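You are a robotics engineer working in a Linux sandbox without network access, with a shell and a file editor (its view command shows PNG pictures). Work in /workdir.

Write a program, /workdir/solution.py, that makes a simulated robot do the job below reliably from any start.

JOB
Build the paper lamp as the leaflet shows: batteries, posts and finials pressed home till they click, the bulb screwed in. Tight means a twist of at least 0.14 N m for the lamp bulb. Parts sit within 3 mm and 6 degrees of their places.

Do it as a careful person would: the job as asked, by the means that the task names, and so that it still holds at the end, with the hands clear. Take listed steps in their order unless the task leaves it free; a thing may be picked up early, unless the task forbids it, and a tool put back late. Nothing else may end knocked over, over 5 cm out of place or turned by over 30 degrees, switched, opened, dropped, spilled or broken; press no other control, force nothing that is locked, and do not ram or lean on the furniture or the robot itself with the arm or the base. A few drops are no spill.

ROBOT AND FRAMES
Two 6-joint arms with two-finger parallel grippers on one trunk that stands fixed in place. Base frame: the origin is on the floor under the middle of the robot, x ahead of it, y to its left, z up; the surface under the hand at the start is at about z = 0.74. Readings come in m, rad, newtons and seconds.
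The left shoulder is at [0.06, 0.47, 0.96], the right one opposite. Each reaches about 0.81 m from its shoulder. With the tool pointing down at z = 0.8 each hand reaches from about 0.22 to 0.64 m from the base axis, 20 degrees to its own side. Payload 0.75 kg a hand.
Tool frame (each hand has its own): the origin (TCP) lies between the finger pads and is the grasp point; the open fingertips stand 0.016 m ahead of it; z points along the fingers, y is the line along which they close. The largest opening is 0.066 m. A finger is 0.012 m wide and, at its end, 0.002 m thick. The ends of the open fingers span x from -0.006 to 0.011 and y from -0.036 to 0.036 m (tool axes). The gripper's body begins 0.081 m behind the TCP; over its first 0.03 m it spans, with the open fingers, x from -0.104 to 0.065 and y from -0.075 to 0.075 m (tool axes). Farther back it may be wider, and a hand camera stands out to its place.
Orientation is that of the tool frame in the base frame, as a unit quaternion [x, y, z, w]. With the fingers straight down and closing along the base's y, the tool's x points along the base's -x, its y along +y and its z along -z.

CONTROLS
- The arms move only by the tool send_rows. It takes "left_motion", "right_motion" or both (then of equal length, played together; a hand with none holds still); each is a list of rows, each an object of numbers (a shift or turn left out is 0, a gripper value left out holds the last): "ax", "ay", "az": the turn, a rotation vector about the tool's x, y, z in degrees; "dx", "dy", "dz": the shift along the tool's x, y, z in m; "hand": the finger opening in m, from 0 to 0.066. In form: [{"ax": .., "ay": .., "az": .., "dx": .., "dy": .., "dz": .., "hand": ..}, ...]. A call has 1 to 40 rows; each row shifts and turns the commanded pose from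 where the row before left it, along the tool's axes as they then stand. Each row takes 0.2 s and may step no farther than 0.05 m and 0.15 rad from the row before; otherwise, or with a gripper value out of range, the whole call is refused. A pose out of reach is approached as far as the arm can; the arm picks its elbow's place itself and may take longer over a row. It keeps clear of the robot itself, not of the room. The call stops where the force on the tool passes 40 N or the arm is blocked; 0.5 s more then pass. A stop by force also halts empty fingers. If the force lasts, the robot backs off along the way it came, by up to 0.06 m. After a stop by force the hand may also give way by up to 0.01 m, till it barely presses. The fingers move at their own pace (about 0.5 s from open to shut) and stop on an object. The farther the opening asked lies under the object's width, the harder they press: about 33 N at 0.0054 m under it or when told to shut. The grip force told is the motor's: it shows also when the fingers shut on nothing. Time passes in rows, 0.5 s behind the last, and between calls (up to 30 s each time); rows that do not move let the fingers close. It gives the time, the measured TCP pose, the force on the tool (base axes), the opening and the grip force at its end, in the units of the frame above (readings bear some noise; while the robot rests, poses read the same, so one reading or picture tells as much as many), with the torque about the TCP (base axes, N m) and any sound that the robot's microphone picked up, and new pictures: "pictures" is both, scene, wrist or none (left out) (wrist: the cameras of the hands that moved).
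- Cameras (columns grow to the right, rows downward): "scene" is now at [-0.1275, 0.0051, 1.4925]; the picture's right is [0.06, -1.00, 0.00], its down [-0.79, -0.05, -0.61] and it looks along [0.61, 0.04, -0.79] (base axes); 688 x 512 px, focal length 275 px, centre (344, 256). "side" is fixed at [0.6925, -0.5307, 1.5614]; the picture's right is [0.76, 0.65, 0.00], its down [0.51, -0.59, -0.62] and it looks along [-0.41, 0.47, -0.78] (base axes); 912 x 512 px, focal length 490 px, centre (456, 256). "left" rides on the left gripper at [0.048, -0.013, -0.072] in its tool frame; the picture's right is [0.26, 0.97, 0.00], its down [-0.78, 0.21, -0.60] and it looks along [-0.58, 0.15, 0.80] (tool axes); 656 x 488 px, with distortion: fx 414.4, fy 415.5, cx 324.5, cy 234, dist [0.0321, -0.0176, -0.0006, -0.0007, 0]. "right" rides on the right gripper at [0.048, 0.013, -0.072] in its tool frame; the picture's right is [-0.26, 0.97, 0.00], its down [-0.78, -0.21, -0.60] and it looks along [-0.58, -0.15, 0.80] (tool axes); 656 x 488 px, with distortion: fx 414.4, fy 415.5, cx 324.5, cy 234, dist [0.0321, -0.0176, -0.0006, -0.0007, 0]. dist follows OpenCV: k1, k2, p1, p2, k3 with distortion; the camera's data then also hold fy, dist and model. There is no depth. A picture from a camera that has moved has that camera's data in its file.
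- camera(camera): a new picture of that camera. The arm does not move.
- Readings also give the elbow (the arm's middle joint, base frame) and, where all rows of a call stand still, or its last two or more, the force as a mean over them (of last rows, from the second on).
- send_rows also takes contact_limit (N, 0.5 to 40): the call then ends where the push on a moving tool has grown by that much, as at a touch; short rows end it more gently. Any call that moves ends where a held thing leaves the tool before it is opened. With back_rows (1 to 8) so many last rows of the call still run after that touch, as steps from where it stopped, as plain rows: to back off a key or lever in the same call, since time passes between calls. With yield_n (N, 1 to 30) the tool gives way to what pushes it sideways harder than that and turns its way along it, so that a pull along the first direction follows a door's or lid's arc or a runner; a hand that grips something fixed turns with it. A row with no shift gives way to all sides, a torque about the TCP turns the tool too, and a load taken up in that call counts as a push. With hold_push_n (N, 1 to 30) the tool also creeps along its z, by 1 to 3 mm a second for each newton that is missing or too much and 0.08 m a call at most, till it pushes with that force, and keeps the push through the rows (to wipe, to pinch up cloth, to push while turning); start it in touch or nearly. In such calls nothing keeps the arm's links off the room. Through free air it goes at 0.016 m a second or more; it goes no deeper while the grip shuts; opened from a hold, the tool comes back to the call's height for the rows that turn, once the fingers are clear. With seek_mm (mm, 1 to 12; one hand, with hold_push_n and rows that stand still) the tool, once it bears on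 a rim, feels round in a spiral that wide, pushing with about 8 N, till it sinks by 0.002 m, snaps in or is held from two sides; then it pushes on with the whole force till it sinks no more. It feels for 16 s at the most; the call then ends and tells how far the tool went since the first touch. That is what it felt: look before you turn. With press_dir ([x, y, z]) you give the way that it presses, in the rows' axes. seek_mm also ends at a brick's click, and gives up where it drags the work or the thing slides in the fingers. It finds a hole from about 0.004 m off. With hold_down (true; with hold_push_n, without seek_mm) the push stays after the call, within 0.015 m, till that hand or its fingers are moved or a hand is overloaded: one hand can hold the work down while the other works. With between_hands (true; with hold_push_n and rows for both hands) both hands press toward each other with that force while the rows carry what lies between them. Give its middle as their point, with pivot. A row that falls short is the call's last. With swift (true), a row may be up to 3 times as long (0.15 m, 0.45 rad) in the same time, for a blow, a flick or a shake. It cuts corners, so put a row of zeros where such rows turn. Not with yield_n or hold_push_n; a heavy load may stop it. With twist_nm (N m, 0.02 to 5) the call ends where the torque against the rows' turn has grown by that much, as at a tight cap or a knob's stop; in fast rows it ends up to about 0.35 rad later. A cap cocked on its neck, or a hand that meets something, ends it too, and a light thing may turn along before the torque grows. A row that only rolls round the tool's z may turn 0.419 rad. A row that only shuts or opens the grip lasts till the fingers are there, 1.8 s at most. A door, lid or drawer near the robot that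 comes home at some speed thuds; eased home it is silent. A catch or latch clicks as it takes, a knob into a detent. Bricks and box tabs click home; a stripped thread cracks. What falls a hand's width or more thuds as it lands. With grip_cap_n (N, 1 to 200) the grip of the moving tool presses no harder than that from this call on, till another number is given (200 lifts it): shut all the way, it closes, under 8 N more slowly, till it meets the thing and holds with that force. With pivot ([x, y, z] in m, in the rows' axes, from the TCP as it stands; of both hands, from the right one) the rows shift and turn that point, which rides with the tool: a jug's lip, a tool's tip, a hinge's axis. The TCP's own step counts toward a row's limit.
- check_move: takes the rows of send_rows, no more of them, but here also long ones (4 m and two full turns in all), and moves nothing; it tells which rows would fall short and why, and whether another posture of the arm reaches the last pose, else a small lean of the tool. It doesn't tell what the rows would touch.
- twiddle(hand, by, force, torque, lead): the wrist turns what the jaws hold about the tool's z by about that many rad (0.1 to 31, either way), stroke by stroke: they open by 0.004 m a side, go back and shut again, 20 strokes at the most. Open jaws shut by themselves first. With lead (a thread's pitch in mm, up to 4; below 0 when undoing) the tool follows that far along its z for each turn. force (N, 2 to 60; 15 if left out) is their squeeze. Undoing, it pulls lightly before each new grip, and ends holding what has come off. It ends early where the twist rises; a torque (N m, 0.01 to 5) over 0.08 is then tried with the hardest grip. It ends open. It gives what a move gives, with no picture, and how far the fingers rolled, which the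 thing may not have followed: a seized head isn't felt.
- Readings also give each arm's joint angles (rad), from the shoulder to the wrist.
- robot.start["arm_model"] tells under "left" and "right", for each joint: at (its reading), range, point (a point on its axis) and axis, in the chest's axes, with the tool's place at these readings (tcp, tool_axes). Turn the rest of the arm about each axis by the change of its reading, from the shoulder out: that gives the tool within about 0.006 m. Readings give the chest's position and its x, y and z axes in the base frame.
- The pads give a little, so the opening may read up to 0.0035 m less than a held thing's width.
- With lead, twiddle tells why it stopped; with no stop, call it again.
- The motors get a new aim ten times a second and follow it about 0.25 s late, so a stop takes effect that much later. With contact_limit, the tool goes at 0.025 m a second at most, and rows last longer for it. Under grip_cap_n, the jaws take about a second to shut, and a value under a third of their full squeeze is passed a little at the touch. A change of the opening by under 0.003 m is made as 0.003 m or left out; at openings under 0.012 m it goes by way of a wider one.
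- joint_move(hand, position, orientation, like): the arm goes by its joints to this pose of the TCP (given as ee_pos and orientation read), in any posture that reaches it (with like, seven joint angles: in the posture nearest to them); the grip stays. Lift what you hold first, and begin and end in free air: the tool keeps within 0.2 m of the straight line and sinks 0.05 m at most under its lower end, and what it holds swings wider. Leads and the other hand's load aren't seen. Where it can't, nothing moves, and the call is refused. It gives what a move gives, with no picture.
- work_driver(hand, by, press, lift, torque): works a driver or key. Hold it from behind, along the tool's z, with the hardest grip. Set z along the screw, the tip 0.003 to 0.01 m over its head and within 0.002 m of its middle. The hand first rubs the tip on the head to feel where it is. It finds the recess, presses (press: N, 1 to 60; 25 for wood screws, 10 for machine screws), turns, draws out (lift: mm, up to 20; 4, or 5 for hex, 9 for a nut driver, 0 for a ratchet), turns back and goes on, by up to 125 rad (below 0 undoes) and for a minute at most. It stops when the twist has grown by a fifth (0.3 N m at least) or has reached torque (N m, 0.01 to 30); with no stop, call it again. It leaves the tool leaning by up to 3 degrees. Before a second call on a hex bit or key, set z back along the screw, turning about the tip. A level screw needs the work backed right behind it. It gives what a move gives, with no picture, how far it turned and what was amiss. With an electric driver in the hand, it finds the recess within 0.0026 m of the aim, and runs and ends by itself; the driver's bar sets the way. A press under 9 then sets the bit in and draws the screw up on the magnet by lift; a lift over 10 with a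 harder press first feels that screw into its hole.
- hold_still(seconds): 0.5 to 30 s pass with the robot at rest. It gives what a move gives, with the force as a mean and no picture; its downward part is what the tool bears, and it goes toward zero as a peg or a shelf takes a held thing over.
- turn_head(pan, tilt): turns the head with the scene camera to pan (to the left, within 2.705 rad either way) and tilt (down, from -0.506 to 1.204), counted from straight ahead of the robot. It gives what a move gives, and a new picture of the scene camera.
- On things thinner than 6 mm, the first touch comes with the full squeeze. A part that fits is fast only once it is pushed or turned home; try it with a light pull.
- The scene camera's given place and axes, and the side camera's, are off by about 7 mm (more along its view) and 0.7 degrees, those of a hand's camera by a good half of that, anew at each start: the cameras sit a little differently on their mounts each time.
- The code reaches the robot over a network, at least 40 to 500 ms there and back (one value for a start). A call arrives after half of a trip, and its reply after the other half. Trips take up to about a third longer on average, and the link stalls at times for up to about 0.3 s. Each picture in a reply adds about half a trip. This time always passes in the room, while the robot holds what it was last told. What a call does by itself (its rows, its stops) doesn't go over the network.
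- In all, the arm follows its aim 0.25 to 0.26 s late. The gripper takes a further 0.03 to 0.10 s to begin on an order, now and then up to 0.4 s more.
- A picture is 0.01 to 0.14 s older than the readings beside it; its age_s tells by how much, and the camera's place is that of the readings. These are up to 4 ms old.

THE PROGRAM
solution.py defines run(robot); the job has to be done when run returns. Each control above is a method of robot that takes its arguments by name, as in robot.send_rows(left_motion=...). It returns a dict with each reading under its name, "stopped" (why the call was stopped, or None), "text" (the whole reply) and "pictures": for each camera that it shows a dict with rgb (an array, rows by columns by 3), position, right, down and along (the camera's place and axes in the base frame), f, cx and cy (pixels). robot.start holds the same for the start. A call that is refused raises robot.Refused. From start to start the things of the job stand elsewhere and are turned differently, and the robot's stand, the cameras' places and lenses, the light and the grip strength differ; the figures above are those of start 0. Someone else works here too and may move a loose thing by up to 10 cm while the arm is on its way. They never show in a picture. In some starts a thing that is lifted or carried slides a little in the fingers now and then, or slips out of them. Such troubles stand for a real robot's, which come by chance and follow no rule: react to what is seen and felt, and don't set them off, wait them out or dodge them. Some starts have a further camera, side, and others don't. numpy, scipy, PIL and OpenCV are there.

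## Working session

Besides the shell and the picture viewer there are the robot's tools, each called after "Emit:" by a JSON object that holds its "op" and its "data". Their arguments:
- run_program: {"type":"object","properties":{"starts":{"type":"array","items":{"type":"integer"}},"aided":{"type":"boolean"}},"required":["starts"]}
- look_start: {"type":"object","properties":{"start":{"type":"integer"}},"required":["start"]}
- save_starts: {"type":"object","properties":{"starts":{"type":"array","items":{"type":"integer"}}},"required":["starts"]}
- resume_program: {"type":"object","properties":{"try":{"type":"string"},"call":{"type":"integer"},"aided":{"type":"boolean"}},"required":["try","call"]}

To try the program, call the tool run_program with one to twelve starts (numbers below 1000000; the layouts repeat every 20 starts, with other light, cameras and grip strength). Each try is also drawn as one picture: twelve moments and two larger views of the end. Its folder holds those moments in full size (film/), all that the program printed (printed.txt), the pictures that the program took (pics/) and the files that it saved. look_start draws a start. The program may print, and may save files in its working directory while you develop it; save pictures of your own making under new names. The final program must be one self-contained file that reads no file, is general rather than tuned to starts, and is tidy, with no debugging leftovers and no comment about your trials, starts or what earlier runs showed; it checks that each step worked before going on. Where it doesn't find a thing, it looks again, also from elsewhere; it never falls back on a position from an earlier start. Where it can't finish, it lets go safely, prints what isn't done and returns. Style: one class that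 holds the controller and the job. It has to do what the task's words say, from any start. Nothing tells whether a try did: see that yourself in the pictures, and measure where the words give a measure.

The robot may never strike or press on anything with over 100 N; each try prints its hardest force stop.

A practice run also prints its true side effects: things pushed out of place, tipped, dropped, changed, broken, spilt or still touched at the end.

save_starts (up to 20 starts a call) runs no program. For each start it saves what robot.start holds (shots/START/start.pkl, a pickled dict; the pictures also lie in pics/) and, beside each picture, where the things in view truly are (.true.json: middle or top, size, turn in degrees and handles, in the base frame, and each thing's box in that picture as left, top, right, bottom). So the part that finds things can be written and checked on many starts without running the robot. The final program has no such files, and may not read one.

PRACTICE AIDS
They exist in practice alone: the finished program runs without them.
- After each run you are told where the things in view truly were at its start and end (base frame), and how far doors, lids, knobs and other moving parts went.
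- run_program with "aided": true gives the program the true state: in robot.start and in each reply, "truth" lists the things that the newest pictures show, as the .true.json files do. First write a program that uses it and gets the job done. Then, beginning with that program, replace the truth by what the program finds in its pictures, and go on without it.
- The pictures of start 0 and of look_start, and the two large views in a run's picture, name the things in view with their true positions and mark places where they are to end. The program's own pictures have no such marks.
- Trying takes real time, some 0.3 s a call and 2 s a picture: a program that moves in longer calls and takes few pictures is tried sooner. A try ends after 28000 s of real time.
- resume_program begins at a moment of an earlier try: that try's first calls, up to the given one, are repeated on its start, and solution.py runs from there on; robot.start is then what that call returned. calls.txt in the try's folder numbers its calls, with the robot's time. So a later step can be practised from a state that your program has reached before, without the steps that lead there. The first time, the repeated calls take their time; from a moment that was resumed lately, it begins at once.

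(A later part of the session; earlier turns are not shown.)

```bash
cd /workdir && cat tools/replay.py | head -80; cat src/dev.py; grep -l "AGAIN" 02[2-7]_start*/dev.txt runs/*/dev.txt 2>/dev/null | head -20; ls runs | head -3; ls -d runs/027* 
```

```text
# exec; world(run,shot) -> views, bodies
exec(open('/workdir/tools/load.py').read())
import json,glob,re
from PIL import Image
LOGS={}; FILES={}
def picture(run,call,h):
    if run not in FILES:
        cams=[int(l.split()[0]) for l in open(f'/workdir/runs/{run}/calls.txt') if l.split()[-1]=='camera']
        files=sorted((f[:-4] for f in glob.glob(f'/workdir/runs/{run}/pics/*.png') if '/000_' not in f),key=lambda f:int(f.split('/')[-1].split('_')[0]))
        FILES[run]=dict(zip(cams[::-1],files[::-1]))
    p=FILES[run][call]; assert p.endswith(h); d=json.load(open(p+'.json')); d['rgb']=np.array(Image.open(p+'.png').convert('RGB')); return d
def world(run,shot):
    if run not in LOGS: LOGS[run]={e['shot']:e for e in pickle.load(open(f'/workdir/runs/{run}/log.pkl','rb')) if 'shot' in e}
    L=LOGS[run][shot]; bodies=[]; k=0
    for n,T in L['views'][0]['bodies']:
        if n=='finger': m=FINGERS[k%2]; k+=1
        else: m=globals()[n.upper()]
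        bodies.append(node(T.copy(),None,m))
    tools=[b for b in bodies if b.model is GRIPPER]; views=[]
    for v in L['views']:
        view=make_view(picture(run,v['call'],v['h']),node(v['C'])); view.h=v['h']; view.tool=tools[v['h']=='right']; view.bodies=[b for b in bodies if b is not view.tool]; views.append(view)
    return views,bodies,tools
def nearest(bodies,tools,kind):
    return min(((b,t) for b in bodies if b.model is kind for t in tools),key=lambda bt:np.linalg.norm(apply(bt[0].T,kind.heart)-apply(bt[1].T,PAD)))
def hold(part,tool): part.T,part.parent=inverse(tool.T)@part.T,tool
def lines(run): return open(f'/workdir/runs/{run}/dev.txt').read().split('\n')
def builder(run,shot,checkpoint):
    """state restored, with all bodies at their logged poses"""
    b=state(f'{run}/state_{checkpoint}.pkl'); b.note=lambda *a:None
    views,bodies,tools=world(run,shot)
    b.bodies=lambda:bodies; b.base=bodies[2]
    for v in views: v.arm=Record(tool=v.tool)
    return b,views,bodies,tools
def shots(run,pattern):
    """(checkpoint, shot, line, last TAKE/STEP line)"""
    ck=ctx=None; k=0
    for l in lines(run):
        if 'CHECKPOINT' in l: ck=l.split()[3]
        if ' TAKE ' in l or ' STEP ' in l: ctx=l; k=0
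        if '] see ' in l and re.search(pattern,l): yield Record(ck=ck,shot=int(l.split()[3]),line=l,ctx=ctx,k=k); k+=1
import sys, time, pickle, os, traceback
cv2.setNumThreads(1)
np.set_printoptions(precision=4,suppress=True,linewidth=220)
def fmt(x):
    if isinstance(x,(float,np.floating)): return f'{x:.4g}'
    if isinstance(x,np.ndarray): return np.array2string(x,precision=4,separator=' ')
    return str(x)
LIMIT=2700
class Spy:
    def __init__(s,r): s.r=r; s.n=0; s.b=None
    def __getattr__(s,k):
        f=getattr(s.r,k)
        if k in('start','Refused') or not callable(f): return f
        def g(**a):
            s.n+=1; s.last=r=f(**a)
            if s.b is not None:
                s.b.clock=r.get('clock',s.b.clock)
                extra=[l for l in r.get('text','').split('\n') if l.strip() and not l.startswith(('left_','right_','chest','head','clock','left joints','right joints'))]
                if k in('camera','joint_move','turn_head'): extra=[l for l in extra if 'heard' in l or 'stop' in l]
                extra=[l for l in extra if 'stops so far' not in l]
                if extra: s.b.note('REPLY',k,'|'.join(extra)[:260])
            return r
        return g
class Dev(LampBuilder):
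    def __init__(self,robot):
        self.out=open('dev.txt','w',buffering=1); self.log=[]; self.clock=0; self.calls=0; self.shot=0; self.t0=time.time(); self.overlays=True; self.pending=None
        super().__init__(Spy(robot)); self.robot.b=self
    def note(self,*a): print(f'[{self.robot.n} {self.clock:.0f}]',*map(fmt,a),file=self.out)
    def note_misfit(self,kind,D):
        s=(self.robot.n,kind.name,D[:3,3].round(5).tolist())
        if np.hypot(*D[:2,3])<0.02 and s!=vars(self).get('last_misfit'): self.note('misfit',kind.name,(D[:3,3]*1e3).round(1),(logm(D[:3,:3])*1e3).round(0))
        self.last_misfit=s
    def note_play(self,arm,path,free): self.pending=dict(path=np.array(path),free=free,learnt=arm.learnt.copy())
    def send(self,arm,rows,**o):
        q0=arm.joints.copy(); aim=arm.aim.copy(); pend,self.pending=self.pending,None
        r=super().send(arm,rows,**o); self.reply=r
        self.log.append(dict(h=arm.name,n=self.robot.n,q0=q0,aim0=aim,rows=rows,q=arm.joints.copy(),o=o,T=arm.tool.T.copy(),play=pend,r={k:v for k,v in r.items() if k!='pictures'}))
        return r
    def measure_mount(self,arm):
        super().measure_mount(arm); self.note('mount',arm.name,(offset(arm.mount,arm.camera.T)*1e3).round(1))
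    def snap(self,arm):
        v=super().snap(arm); v.call=self.robot.n; return v
    def register(self,views,focus=()):
        T0=[v.arm.tool.T.copy() for v in views]; F0=[p.T.copy() for p in focus]
        r=super().register(views,focus); self.shot+=1
        self.note('see',self.shot,*[f'{v.arm.name[0]} {(offset(T,v.arm.tool.T)*1e3).round(1).tolist()}' for v,T in zip(views,T0)],'%.2f/%d'%support(r),*[f'{p.model.name} {"%.2f/%d"%support(r,[p])} {(offset(T,p.T)*1e3).round(1).tolist()}' for p,T in zip(focus,F0)])
        if self.overlays:
            for seen in r.sights: cv2.imwrite(f'see{self.shot:03d}_{seen.view.arm.name}.jpg',draw(seen,1.5),[1,85])
        self.log.append(dict(shot=self.shot,views=[dict(call=v.call,h=v.arm.name,C=placed(v.camera),bodies=[(b.model.name,placed(b)) for b in self.bodies()]) for i,v in enumerate(views)]))
        return r
    def save(self):
        import resource
        self.note('cpu',time.process_time(),'real',time.time()-self.t0,'MB',resource.getrusage(0).ru_maxrss//1024)
        pickle.dump(self.log,open('log.pkl','wb'))
    def checkpoint(self,name):
        self.calls=self.robot.n
        d={k:v for k,v in vars(self).items() if k not in('robot','out','log')}
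        models={id(m):k for k,m in globals().items() if isinstance(m,Record) and hasattr(m,'boxes')}; models.update({id(m):f'FINGERS[{i}]' for i,m in enumerate(FINGERS)})
        class P(pickle.Pickler):
            def persistent_id(s,o): return models.get(id(o))
        with open(f'state_{name}.pkl','wb') as f: P(f).dump(d)
        self.note('CHECKPOINT',name,'call',self.calls)
    def advance(self,kind,seat):
        if self.clock>LIMIT: raise TimeoutError('dev limit')
        self.checkpoint(str(self.robot.n)); return super().advance(kind,seat)
    @classmethod
    def restore(cls,robot,path):
        class U(pickle.Unpickler):
            def persistent_load(s,k): return eval(k)
        self=cls.__new__(cls); vars(self).update(U(open(path,'rb')).load())
        for arm in self.arms: vars(arm).setdefault('drift',np.inf)
        self.robot=Spy(robot); self.robot.n=self.calls; self.robot.b=self; self.out=open('dev.txt','w',buffering=1); self.log=[]; self.t0=time.time()
        return self
def guarded(b,f):
    try: f(b)
    except Exception: b.note(traceback.format_exc()); print(traceback.format_exc()[-300:])
    b.save()
runs/015_start100/dev.txt
runs/015_start105/dev.txt
runs/015_start108/dev.txt
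runs/015_start109/dev.txt
runs/017_start123/dev.txt
runs/017_start132/dev.txt
runs/017_start139/dev.txt
runs/018_start123/dev.txt
runs/019_start137/dev.txt
runs/020_start145/dev.txt
runs/020_start147/dev.txt
runs/020_start149/dev.txt
runs/020_start153/dev.txt
runs/022_start208/dev.txt
runs/022_start209/dev.txt
runs/026_start411/dev.txt
runs/026_start423/dev.txt
runs/026_start427/dev.txt
runs/027_start416/dev.txt
runs/027_start500/dev.txt
002_start1
003_start0
004_start0
runs/027_start409
runs/027_start416
runs/027_start434
runs/027_start500
runs/027_start501
runs/027_start504
runs/027_start505
runs/027_start513
runs/027_start515
runs/027_start517
runs/027_start518
runs/027_start519
```

```bash
cd /workdir && sed -n 165,242p src/core.py; grep -n "PANEL\." src/*.py | head -20; grep -n "slides" src/*.py
```

```text
            arm.errors += change[arm.slot]
            arm.tool.T = self.tool_at(arm, arm.joints)

    def holder(self, part):
        return next((arm for arm in self.arms if arm.held is part), None)

    def add_part(self, kind, T, covariance, loose=False):
        part = node(T, model=kind)
        vars(part).update(loose=loose, origin=T, astray=False, missed=0, clicked=False, pushes=0, done=False)
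        self.doubt(part, covariance)
        self.parts.append(part)
        return part

    def resting_doubt(self, kind, T, across, turn):
        """The covariance of a part that rests on something level."""
        A = adjoint(inverse(T) @ pose(at=apply(T, kind.heart)))
        return A @ variances(across, across, 0.001, 0.04, 0.04, turn) @ A.T

    def pad_doubt(self, part, slide, turn, across=0.0001, twist=0.002):
        """The covariance of a part that may have slid and turned between the pads; the roof also round its knob."""
        A = adjoint(inverse(part.T) @ shift(*PAD))
        spin = variances(np.zeros(5), turn * (part.model is ROOF))
        return A @ variances(slide, across, slide, twist, turn, twist) @ A.T + spin

    # ------------------------------------------------------------ seeing

    def bodies(self):
        return self.fixtures + self.parts + [body for arm in self.arms for body in (arm.tool, *arm.fingers)]

    def snap(self, arm):
        reply = self.robot.camera(camera=arm.name)
        self.listen(reply)
        picture = reply['pictures'][arm.name]
        self.set_joints(arm, backward(arm.side, inverse(arm.shoulder) @ camera_pose(picture) @ inverse(arm.mount)))
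        view = make_view(picture, arm.camera)
        view.arm = arm
        return view

    def scene(self, view, traced=(), without=None):
        return view, [body for body in self.bodies() if body is not view.arm.tool and body is not without], traced

    def refit(self, scenes, free, sought=(), least=0.4, reaches=(6, 4, 2.5)):
        """Fits the free frames to the scenes, and keeps the fit if the pictures bear it out.

        Each of sought is a frame that may be far off, with the bodies by which it is found."""
        start, covariance = [frame.T.copy() for frame in free], self.uncertainty(free)
        for frame, marks in sought:
            sights = [edges(view, shown, [body for body in shown if marks(body)]) for view, shown, _ in scenes]
            search(sights, [frame], self.uncertainty([frame]), self.rng)
        result = fit(scenes, free, start, covariance, reaches)
        steady = self.fixtures + [part for part in self.parts if not part.loose]
        result.good = max(support(result)[0], support(result, steady)[0]) > least
        if result.good:
            self.absorb(free, start, result.covariance)
        else:
            for T, frame in zip(start, free):
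                frame.T = T
        return result

    def register(self, views, focus=()):
        """Improves the places of the hands and the parts by these views; those in focus may be far off.

        A loose part that fails to show twice running has been moved."""
        landmarks = self.fixtures + [part for part in self.parts if not self.holder(part) and not among(part, focus)]
        sought = [(view.arm.tool, lambda body: among(body, landmarks)) for view in views
                  if np.diag(self.uncertainty([view.arm.tool]))[3:].max() > 0.006 ** 2]
        sought += [(part, lambda body, part=part: body is part) for part in focus]
        scenes = [self.scene(view, self.fixtures + self.parts + self.other(view.arm).fingers) for view in views]
        free = [arm.tool for arm in self.arms] + [view.camera for view in views] + self.parts
        result = self.refit(scenes, free, sought)
        for part in self.parts:
            share, amount = support(result, [part])
            if result.good and amount > 12 and part.loose and not self.holder(part):
                part.missed = part.missed + 1 if share < 0.12 else 0
                part.astray = part.astray or part.missed > 1
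        return result

    def pin_down(self, arms, part, rivals, nearly):
src/job.py:138:        return max(merit + min(slack(self.joints_for(arm, shift(0, 0, height) @ T @ PANEL.seats[0] @ way @ grip))
src/job.py:139:                               for height in (0, PANEL.hover))
src/job.py:140:                   for arm in self.arms for way in PANEL.ways for merit, grip in FAR_PANEL_GRIPS)
src/job.py:53:        """How well the arm can seat a part that it holds so, turned which way, and how far it slides by itself."""
src/job.py:56:        for slide in kind.slides:
src/job.py:609:        """Takes the base by its socket, slides it, and turns it with most of its weight off the mat."""
src/ways.py:22:    it clicks. It may be let go at one of slides above its seat where the hand has no room lower down. It may be
src/ways.py:26:             askew=0.15, slides=(0,)),
src/ways.py:43:         width=0.005, opening=0.02, hover=0.159, secure=0.06, lift=0.035, span=0.054, lays=0, slides=(0, 0.011, 0.022),
```

```bash
cd /workdir && sed -n 15,50p src/ways.py; cat tools/load.py; for r in 026_start411 026_start423 026_start427 027_start416 027_start500 027_start517 022_start208 022_start209; do echo == $r; grep -B7 "AGAIN" runs/$r/dev.txt | grep -v REPLY | cut -c1-230 | head -16; done
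```

```text
def handling(kind, turns, seats, entry, **traits):
    """Tells how a part is gripped and put in.

    It looks the same in so many turns about its axis. It is free of its holder at lift above its rest. It enters
    the lamp at entry above its seat, is clear of it from hover and can't fall out below secure. Pressed with push,
    it clicks. It may be let go at one of slides above its seat where the hand has no room lower down. It may be
    laid down in the first lays of its rests; with none it goes from hand to hand."""
    vars(kind).update(
        dict(twist=0.012, squeeze=200, push=0, lift=0.03, hover=entry, secure=entry - 0.003, span=0.0, lays=1,
             askew=0.15, slides=(0,)),
        **traits, entry=entry, ways=np.array([pose(rz(2 * np.pi * k / turns)) for k in range(turns)]),
        seats=[seat if np.ndim(seat) == 2 else shift(*seat) for seat in seats])


handling(BATTERY, 24, [(x, y, 0.01) for x, y in WELLS], 0.02, width=0.0136, opening=0.024, push=14, askew=0.3,
         grips=grips([(0, 0, 0.04, 0.0115, 0)], TENTHS[5:12])
         + grips([(0, 0, z, 0.0115, 0) for z in (0.009, 0.025, 0.041)], TENTHS[12::2])
         + grips([(0, 0, z, 0.0135, -1) for z in (0.005, 0.045)], TENTHS[9:23:2])
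         + grips([(0, 0, 0.025, 0.0115, -1.5)], [np.pi / 2], rolls=[np.pi / 2]))
handling(BULB, 24, [(0, 0, 0.0306)], 0.0145, width=0.04, opening=0.052, squeeze=20, askew=0.55, twist=0.04,
         grips=grips([(0, 0, 0.049, 0.009, 0)], TENTHS[5:12])
         + grips([(0, 0, 0.049, 0.009, 0)], TENTHS[2::3], rolls=(-0.6, -0.3, 0, 0.3, 0.6)))
handling(POST, 4, [(x, y, 0.014) for x, y in CORNERS[[1, 0, 3, 2]] * PITCH], 0.016,
         width=0.02, opening=0.034, push=12, lift=0.035, lays=0,
         grips=grips([(0, 0, z, 0.007, -15 * (z - 0.05)) for z in (0.05, 0.07, 0.09, 0.11, 0.13)], TENTHS[8:17]))
handling(PANEL, 2, [pose(rz(turn)) @ shift(0, PITCH, BASE_TOP) for turn in (-np.pi / 2, 0, np.pi, np.pi / 2)], 0.135,
         width=0.005, opening=0.02, hover=0.159, secure=0.06, lift=0.035, span=0.054, lays=0, slides=(0, 0.011, 0.022),
         grips=grips([(x, 0, 0.127, 0.011, -25 * abs(x)) for x in (0, 0.015, 0.034, -0.015, -0.028, -0.04)],
                     TENTHS[2:14]))
handling(FRAME, 4, [(0, 0, 0.1652)], 0.024, width=0.0306, opening=0.046, span=0.06, lays=0,
         grips=grips([(0, y, 0.006, depth, merit) for y in (-0.0607, 0.0607)
                      for depth, merit in ((0.007, 0), (0.012, -1))], TENTHS[5:11]))
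handling(FINIAL, 24, [(x, y, 0.1772) for x, y in CORNERS * PITCH], 0.012, width=0.0176, opening=0.03, push=12, lays=2,
         grips=grips([(0, 0, 0.0115, 0.01, 0)], np.r_[TENTHS[2:11], TENTHS[11::2]]))
# exec this, then b=state('015_start101/state_82.pkl')
import os,sys
os.makedirs('/tmp/st',exist_ok=True); os.chdir('/tmp/st')
exec(compile(open('/workdir/solution.py').read(),'/workdir/solution.py','exec'))
def state(p): return Dev.restore(Record(Refused=ValueError),'/workdir/runs/'+p)
== 026_start411
[799 1215] see 210 l [0.0, 0.1, -0.0, -0.0, -0.0, -0.1] r [-0.0, -0.0, -0.0, -0.1, 0.2, -0.1] 0.77/1240 panel 0.73/139 [-0.8, -0.0, 0.1, -0.2, 6.1, -0.7]
[799 1215] rival 0.7271 139.2 0.7439 139.1 [-0.1  0.   0.   0.2  1.2  0.5]
[799 1215] misfit panel [1.1 1.7 0.3] [  9. -12.  -3.]
[804 1221] see 211 l [0.1, 0.2, -0.2, -0.2, -0.1, 0.1] r [-0.0, 0.1, 0.2, 0.2, 0.6, -0.1] 0.77/1469 panel 0.73/183 [-1.6, -0.4, -1.7, 7.8, 3.6, 5.4]
[804 1221] rival 0.7295 183.8 0.6693 215.8 [ -0.8  -2.9  -0.  -22.9   6.9  -0.9]
[804 1221] CHECKPOINT 804 call 804
[804 1221] misfit panel [ 0.5  3.4 -0.3] [20. -8. -1.]
[804 1221] AGAIN panel 1
== 026_start423
[942 1549] pressed 22.8 [5.2, 3.1, 33.7] [0.21, 0.4, 0.36] False
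[945 1550] see 235 l [-0.1, -0.0, 0.0, -0.0, -0.1, 0.0] r [-0.0, 0.0, 0.0, -0.1, 0.1, 0.2] 0.70/531 finial 0.67/41 [0.1, -0.0, 0.2, -0.2, -3.6, 0.0]
[945 1550] rival 0.6746 41.54 0.4658 42.9 [ 0.   0.  -4.5  0.2  0.1 -0. ]
[945 1550] misfit finial [-0.4 -0.4  1.2] [ 33. -34.   1.]
[950 1555] see 236 l [-0.2, -0.1, -0.0, -0.1, 0.1, 0.2] r [-0.1, -0.0, -0.0, -0.8, -0.4, 0.4] 0.77/665 finial 0.88/70 [0.8, 0.3, -0.3, -1.7, 5.3, -0.1]
[950 1555] CHECKPOINT 950 call 950
[950 1555] misfit finial [-0.3  0.1  1.1] [ 31. -29.   3.]
[950 1555] AGAIN finial 1
== 026_start427
[494 858] see 126 l [-0.0, -0.1, -0.0, 0.1, -0.1, 0.4] r [-0.0, 0.1, 0.1, -0.4, -0.5, 0.2] 0.59/968 panel 0.64/128 [0.7, -0.0, 0.4, -0.2, -4.2, 0.5]
[494 858] rival 0.641 128.5 0.6105 129.1 [-0.1 -0.  -1.7  0.   2.9 -0.2]
[494 858] misfit panel [ 1.5 -2.5 -0.6] [-1. -3.  1.]
[499 863] see 127 l [0.0, -0.0, 0.0, 0.1, -0.1, 0.2] r [0.0, 0.1, 0.1, 0.3, -0.4, 0.6] 0.63/1101 panel 0.67/161 [1.0, -0.9, -1.3, 3.0, -2.6, 4.5]
[499 863] rival 0.6733 161.5 0.5432 162.9 [0.4 2.3 1.4 9.8 0.1 0.7]
[499 863] CHECKPOINT 499 call 499
[499 863] misfit panel [ 0.5 -3.6 -1.9] [-1.  2.  7.]
[499 863] AGAIN panel 1
== 027_start416
[399 765] misfit post [ 0.2  0.1 11.5] [-9.  5.  1.]
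[400 768] pressed 5 [-23.1, 13.6, 3.6] [-0.4, -0.49, 0.22] False
[403 770] see 93 l [0.1, -0.0, -0.0, 0.1, 0.3, 0.0] r [-0.0, -0.1, 0.0, 0.0, 0.0, 0.1] 0.81/1037 post 0.79/424 [-5.8, 0.0, -0.2, -1.7, 80.1, 1.1]
[403 770] misfit post [-1.4  0.1  8.2] [-14.  66.  -7.]
[403 770] SETBACK a straight way is out of reach
[403 770] CHECKPOINT 403 call 403
[406 776] misfit post [-1.3 -0.7  8.9] [-15.  62.  -9.]
[406 776] AGAIN post 0
== 027_start500
[612 1118] see 155 l [0.1, -0.1, 0.0, -0.0, -0.1, 0.1] r [-0.1, -0.3, -0.1, -0.3, 0.3, 0.1] 0.76/1315 panel 0.68/118 [0.1, 0.0, -0.6, -0.0, -0.0, 0.3]
[612 1118] rival 0.6789 118.3 0.6731 118.7 [-0.1 -0.  -0.1  0.   2.2 -0.3]
[612 1118] misfit panel [ 0.5  1.1 -0.9] [-2. -2.  5.]
[617 1124] see 156 l [0.2, -0.2, 0.1, 0.1, -0.1, -0.0] r [-0.4, -0.1, -0.1, 0.4, 0.3, -0.7] 0.77/1444 panel 0.64/191 [-1.5, 0.3, 3.5, -9.3, -15.3, -3.8]
[617 1124] rival 0.6363 191.1 0.6271 192.8 [-2.1 -1.   1.4 -9.3 23.2 -4.1]
[617 1124] CHECKPOINT 617 call 617
[617 1124] misfit panel [ 2.3  2.  -2.2] [ -5. -21.   5.]
[617 1124] AGAIN panel 1
== 027_start517
[692 1250] misfit panel [-0.3  0.2 35.6] [2. 4. 2.]
[695 1254] see 163 l [0.0, 0.1, -0.0, 0.0, 0.2, -0.1] r [0.0, -0.1, 0.0, 0.7, -0.1, -0.1] 0.82/826 panel 0.78/121 [-0.1, -0.1, 0.8, -0.7, 0.3, 0.3]
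[695 1254] misfit panel [-0.8 -0.1 11.4] [-0.  4.  2.]
[700 1260] see 164 l [0.0, -0.0, -0.0, -0.0, 0.2, -0.3] r [0.1, -0.1, 0.0, 0.4, 0.0, 0.9] 0.83/1270 panel 0.78/203 [1.2, 3.6, -5.5, -41.5, -18.0, 5.0]
[700 1260] rival 0.7771 203.2 0.6865 166.9 [ 0.9 -2.6 -4.2 39.7  3.4 -7.9]
[700 1260] CHECKPOINT 700 call 700
[700 1260] misfit panel [-1.2  2.8  3.8] [-42.  -6.   5.]
[700 1260] AGAIN panel 1
== 022_start208
[943 1666] see 239 l [-0.0, 0.1, 0.0, -0.2, -0.3, 0.2] r [0.0, 0.1, -0.0, -0.1, 0.1, -0.0] 0.69/622 finial 0.69/66 [0.0, 0.0, 0.0, -0.2, 0.3, -0.0]
[943 1666] rival 0.6865 66.21 0.6891 66.75 [-0.  -0.  -0.   0.1  0.3  0. ]
[943 1666] misfit finial [-0.7 -1.   1.5] [ 2. -9. 18.]
[948 1671] see 240 l [0.1, 0.1, 0.1, -0.1, -0.3, 0.3] r [0.1, 0.2, 0.0, -0.2, 0.0, -0.0] 0.68/677 finial 0.81/74 [-0.1, 0.6, 1.3, -0.8, 2.5, -0.3]
[948 1671] rival 0.8095 74.54 0.8366 74.56 [ -0.1   0.   -0.   -0.8   5.6 -16.8]
[948 1671] CHECKPOINT 948 call 948
[948 1671] misfit finial [-0.5 -0.4  1.4] [ 2. -6. 16.]
[948 1671] AGAIN finial 1
== 022_start209
[598 996] misfit panel [ 0.4 -0.2 15.8] [-3.  1.  1.]
[601 998] see 144 l [-0.1, -0.0, -0.0, 0.0, -0.2, 0.0] r [-0.2, 0.1, -0.0, -0.2, -0.1, -0.0] 0.83/836 panel 0.75/107 [-0.1, -0.0, 0.3, -0.1, -0.3, -0.0]
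[601 998] misfit panel [ 0.5 -0.5 10.1] [-3.  2.  2.]
[606 1003] see 145 l [-0.1, -0.1, 0.0, -0.2, -0.0, -0.1] r [-0.0, 0.3, -0.2, 0.7, -0.1, 0.4] 0.83/1273 panel 0.73/152 [0.8, 2.2, -4.7, -37.0, -14.7, 5.0]
[606 1003] rival 0.7341 152.8 0.8294 135.4 [ 0.6 -2.1 -4.3 38.3  3.2 -7.6]
[606 1003] CHECKPOINT 606 call 606
[606 1003] misfit panel [-1.2  1.9  4. ] [-40.  -6.   7.]
[606 1003] AGAIN panel 1
```

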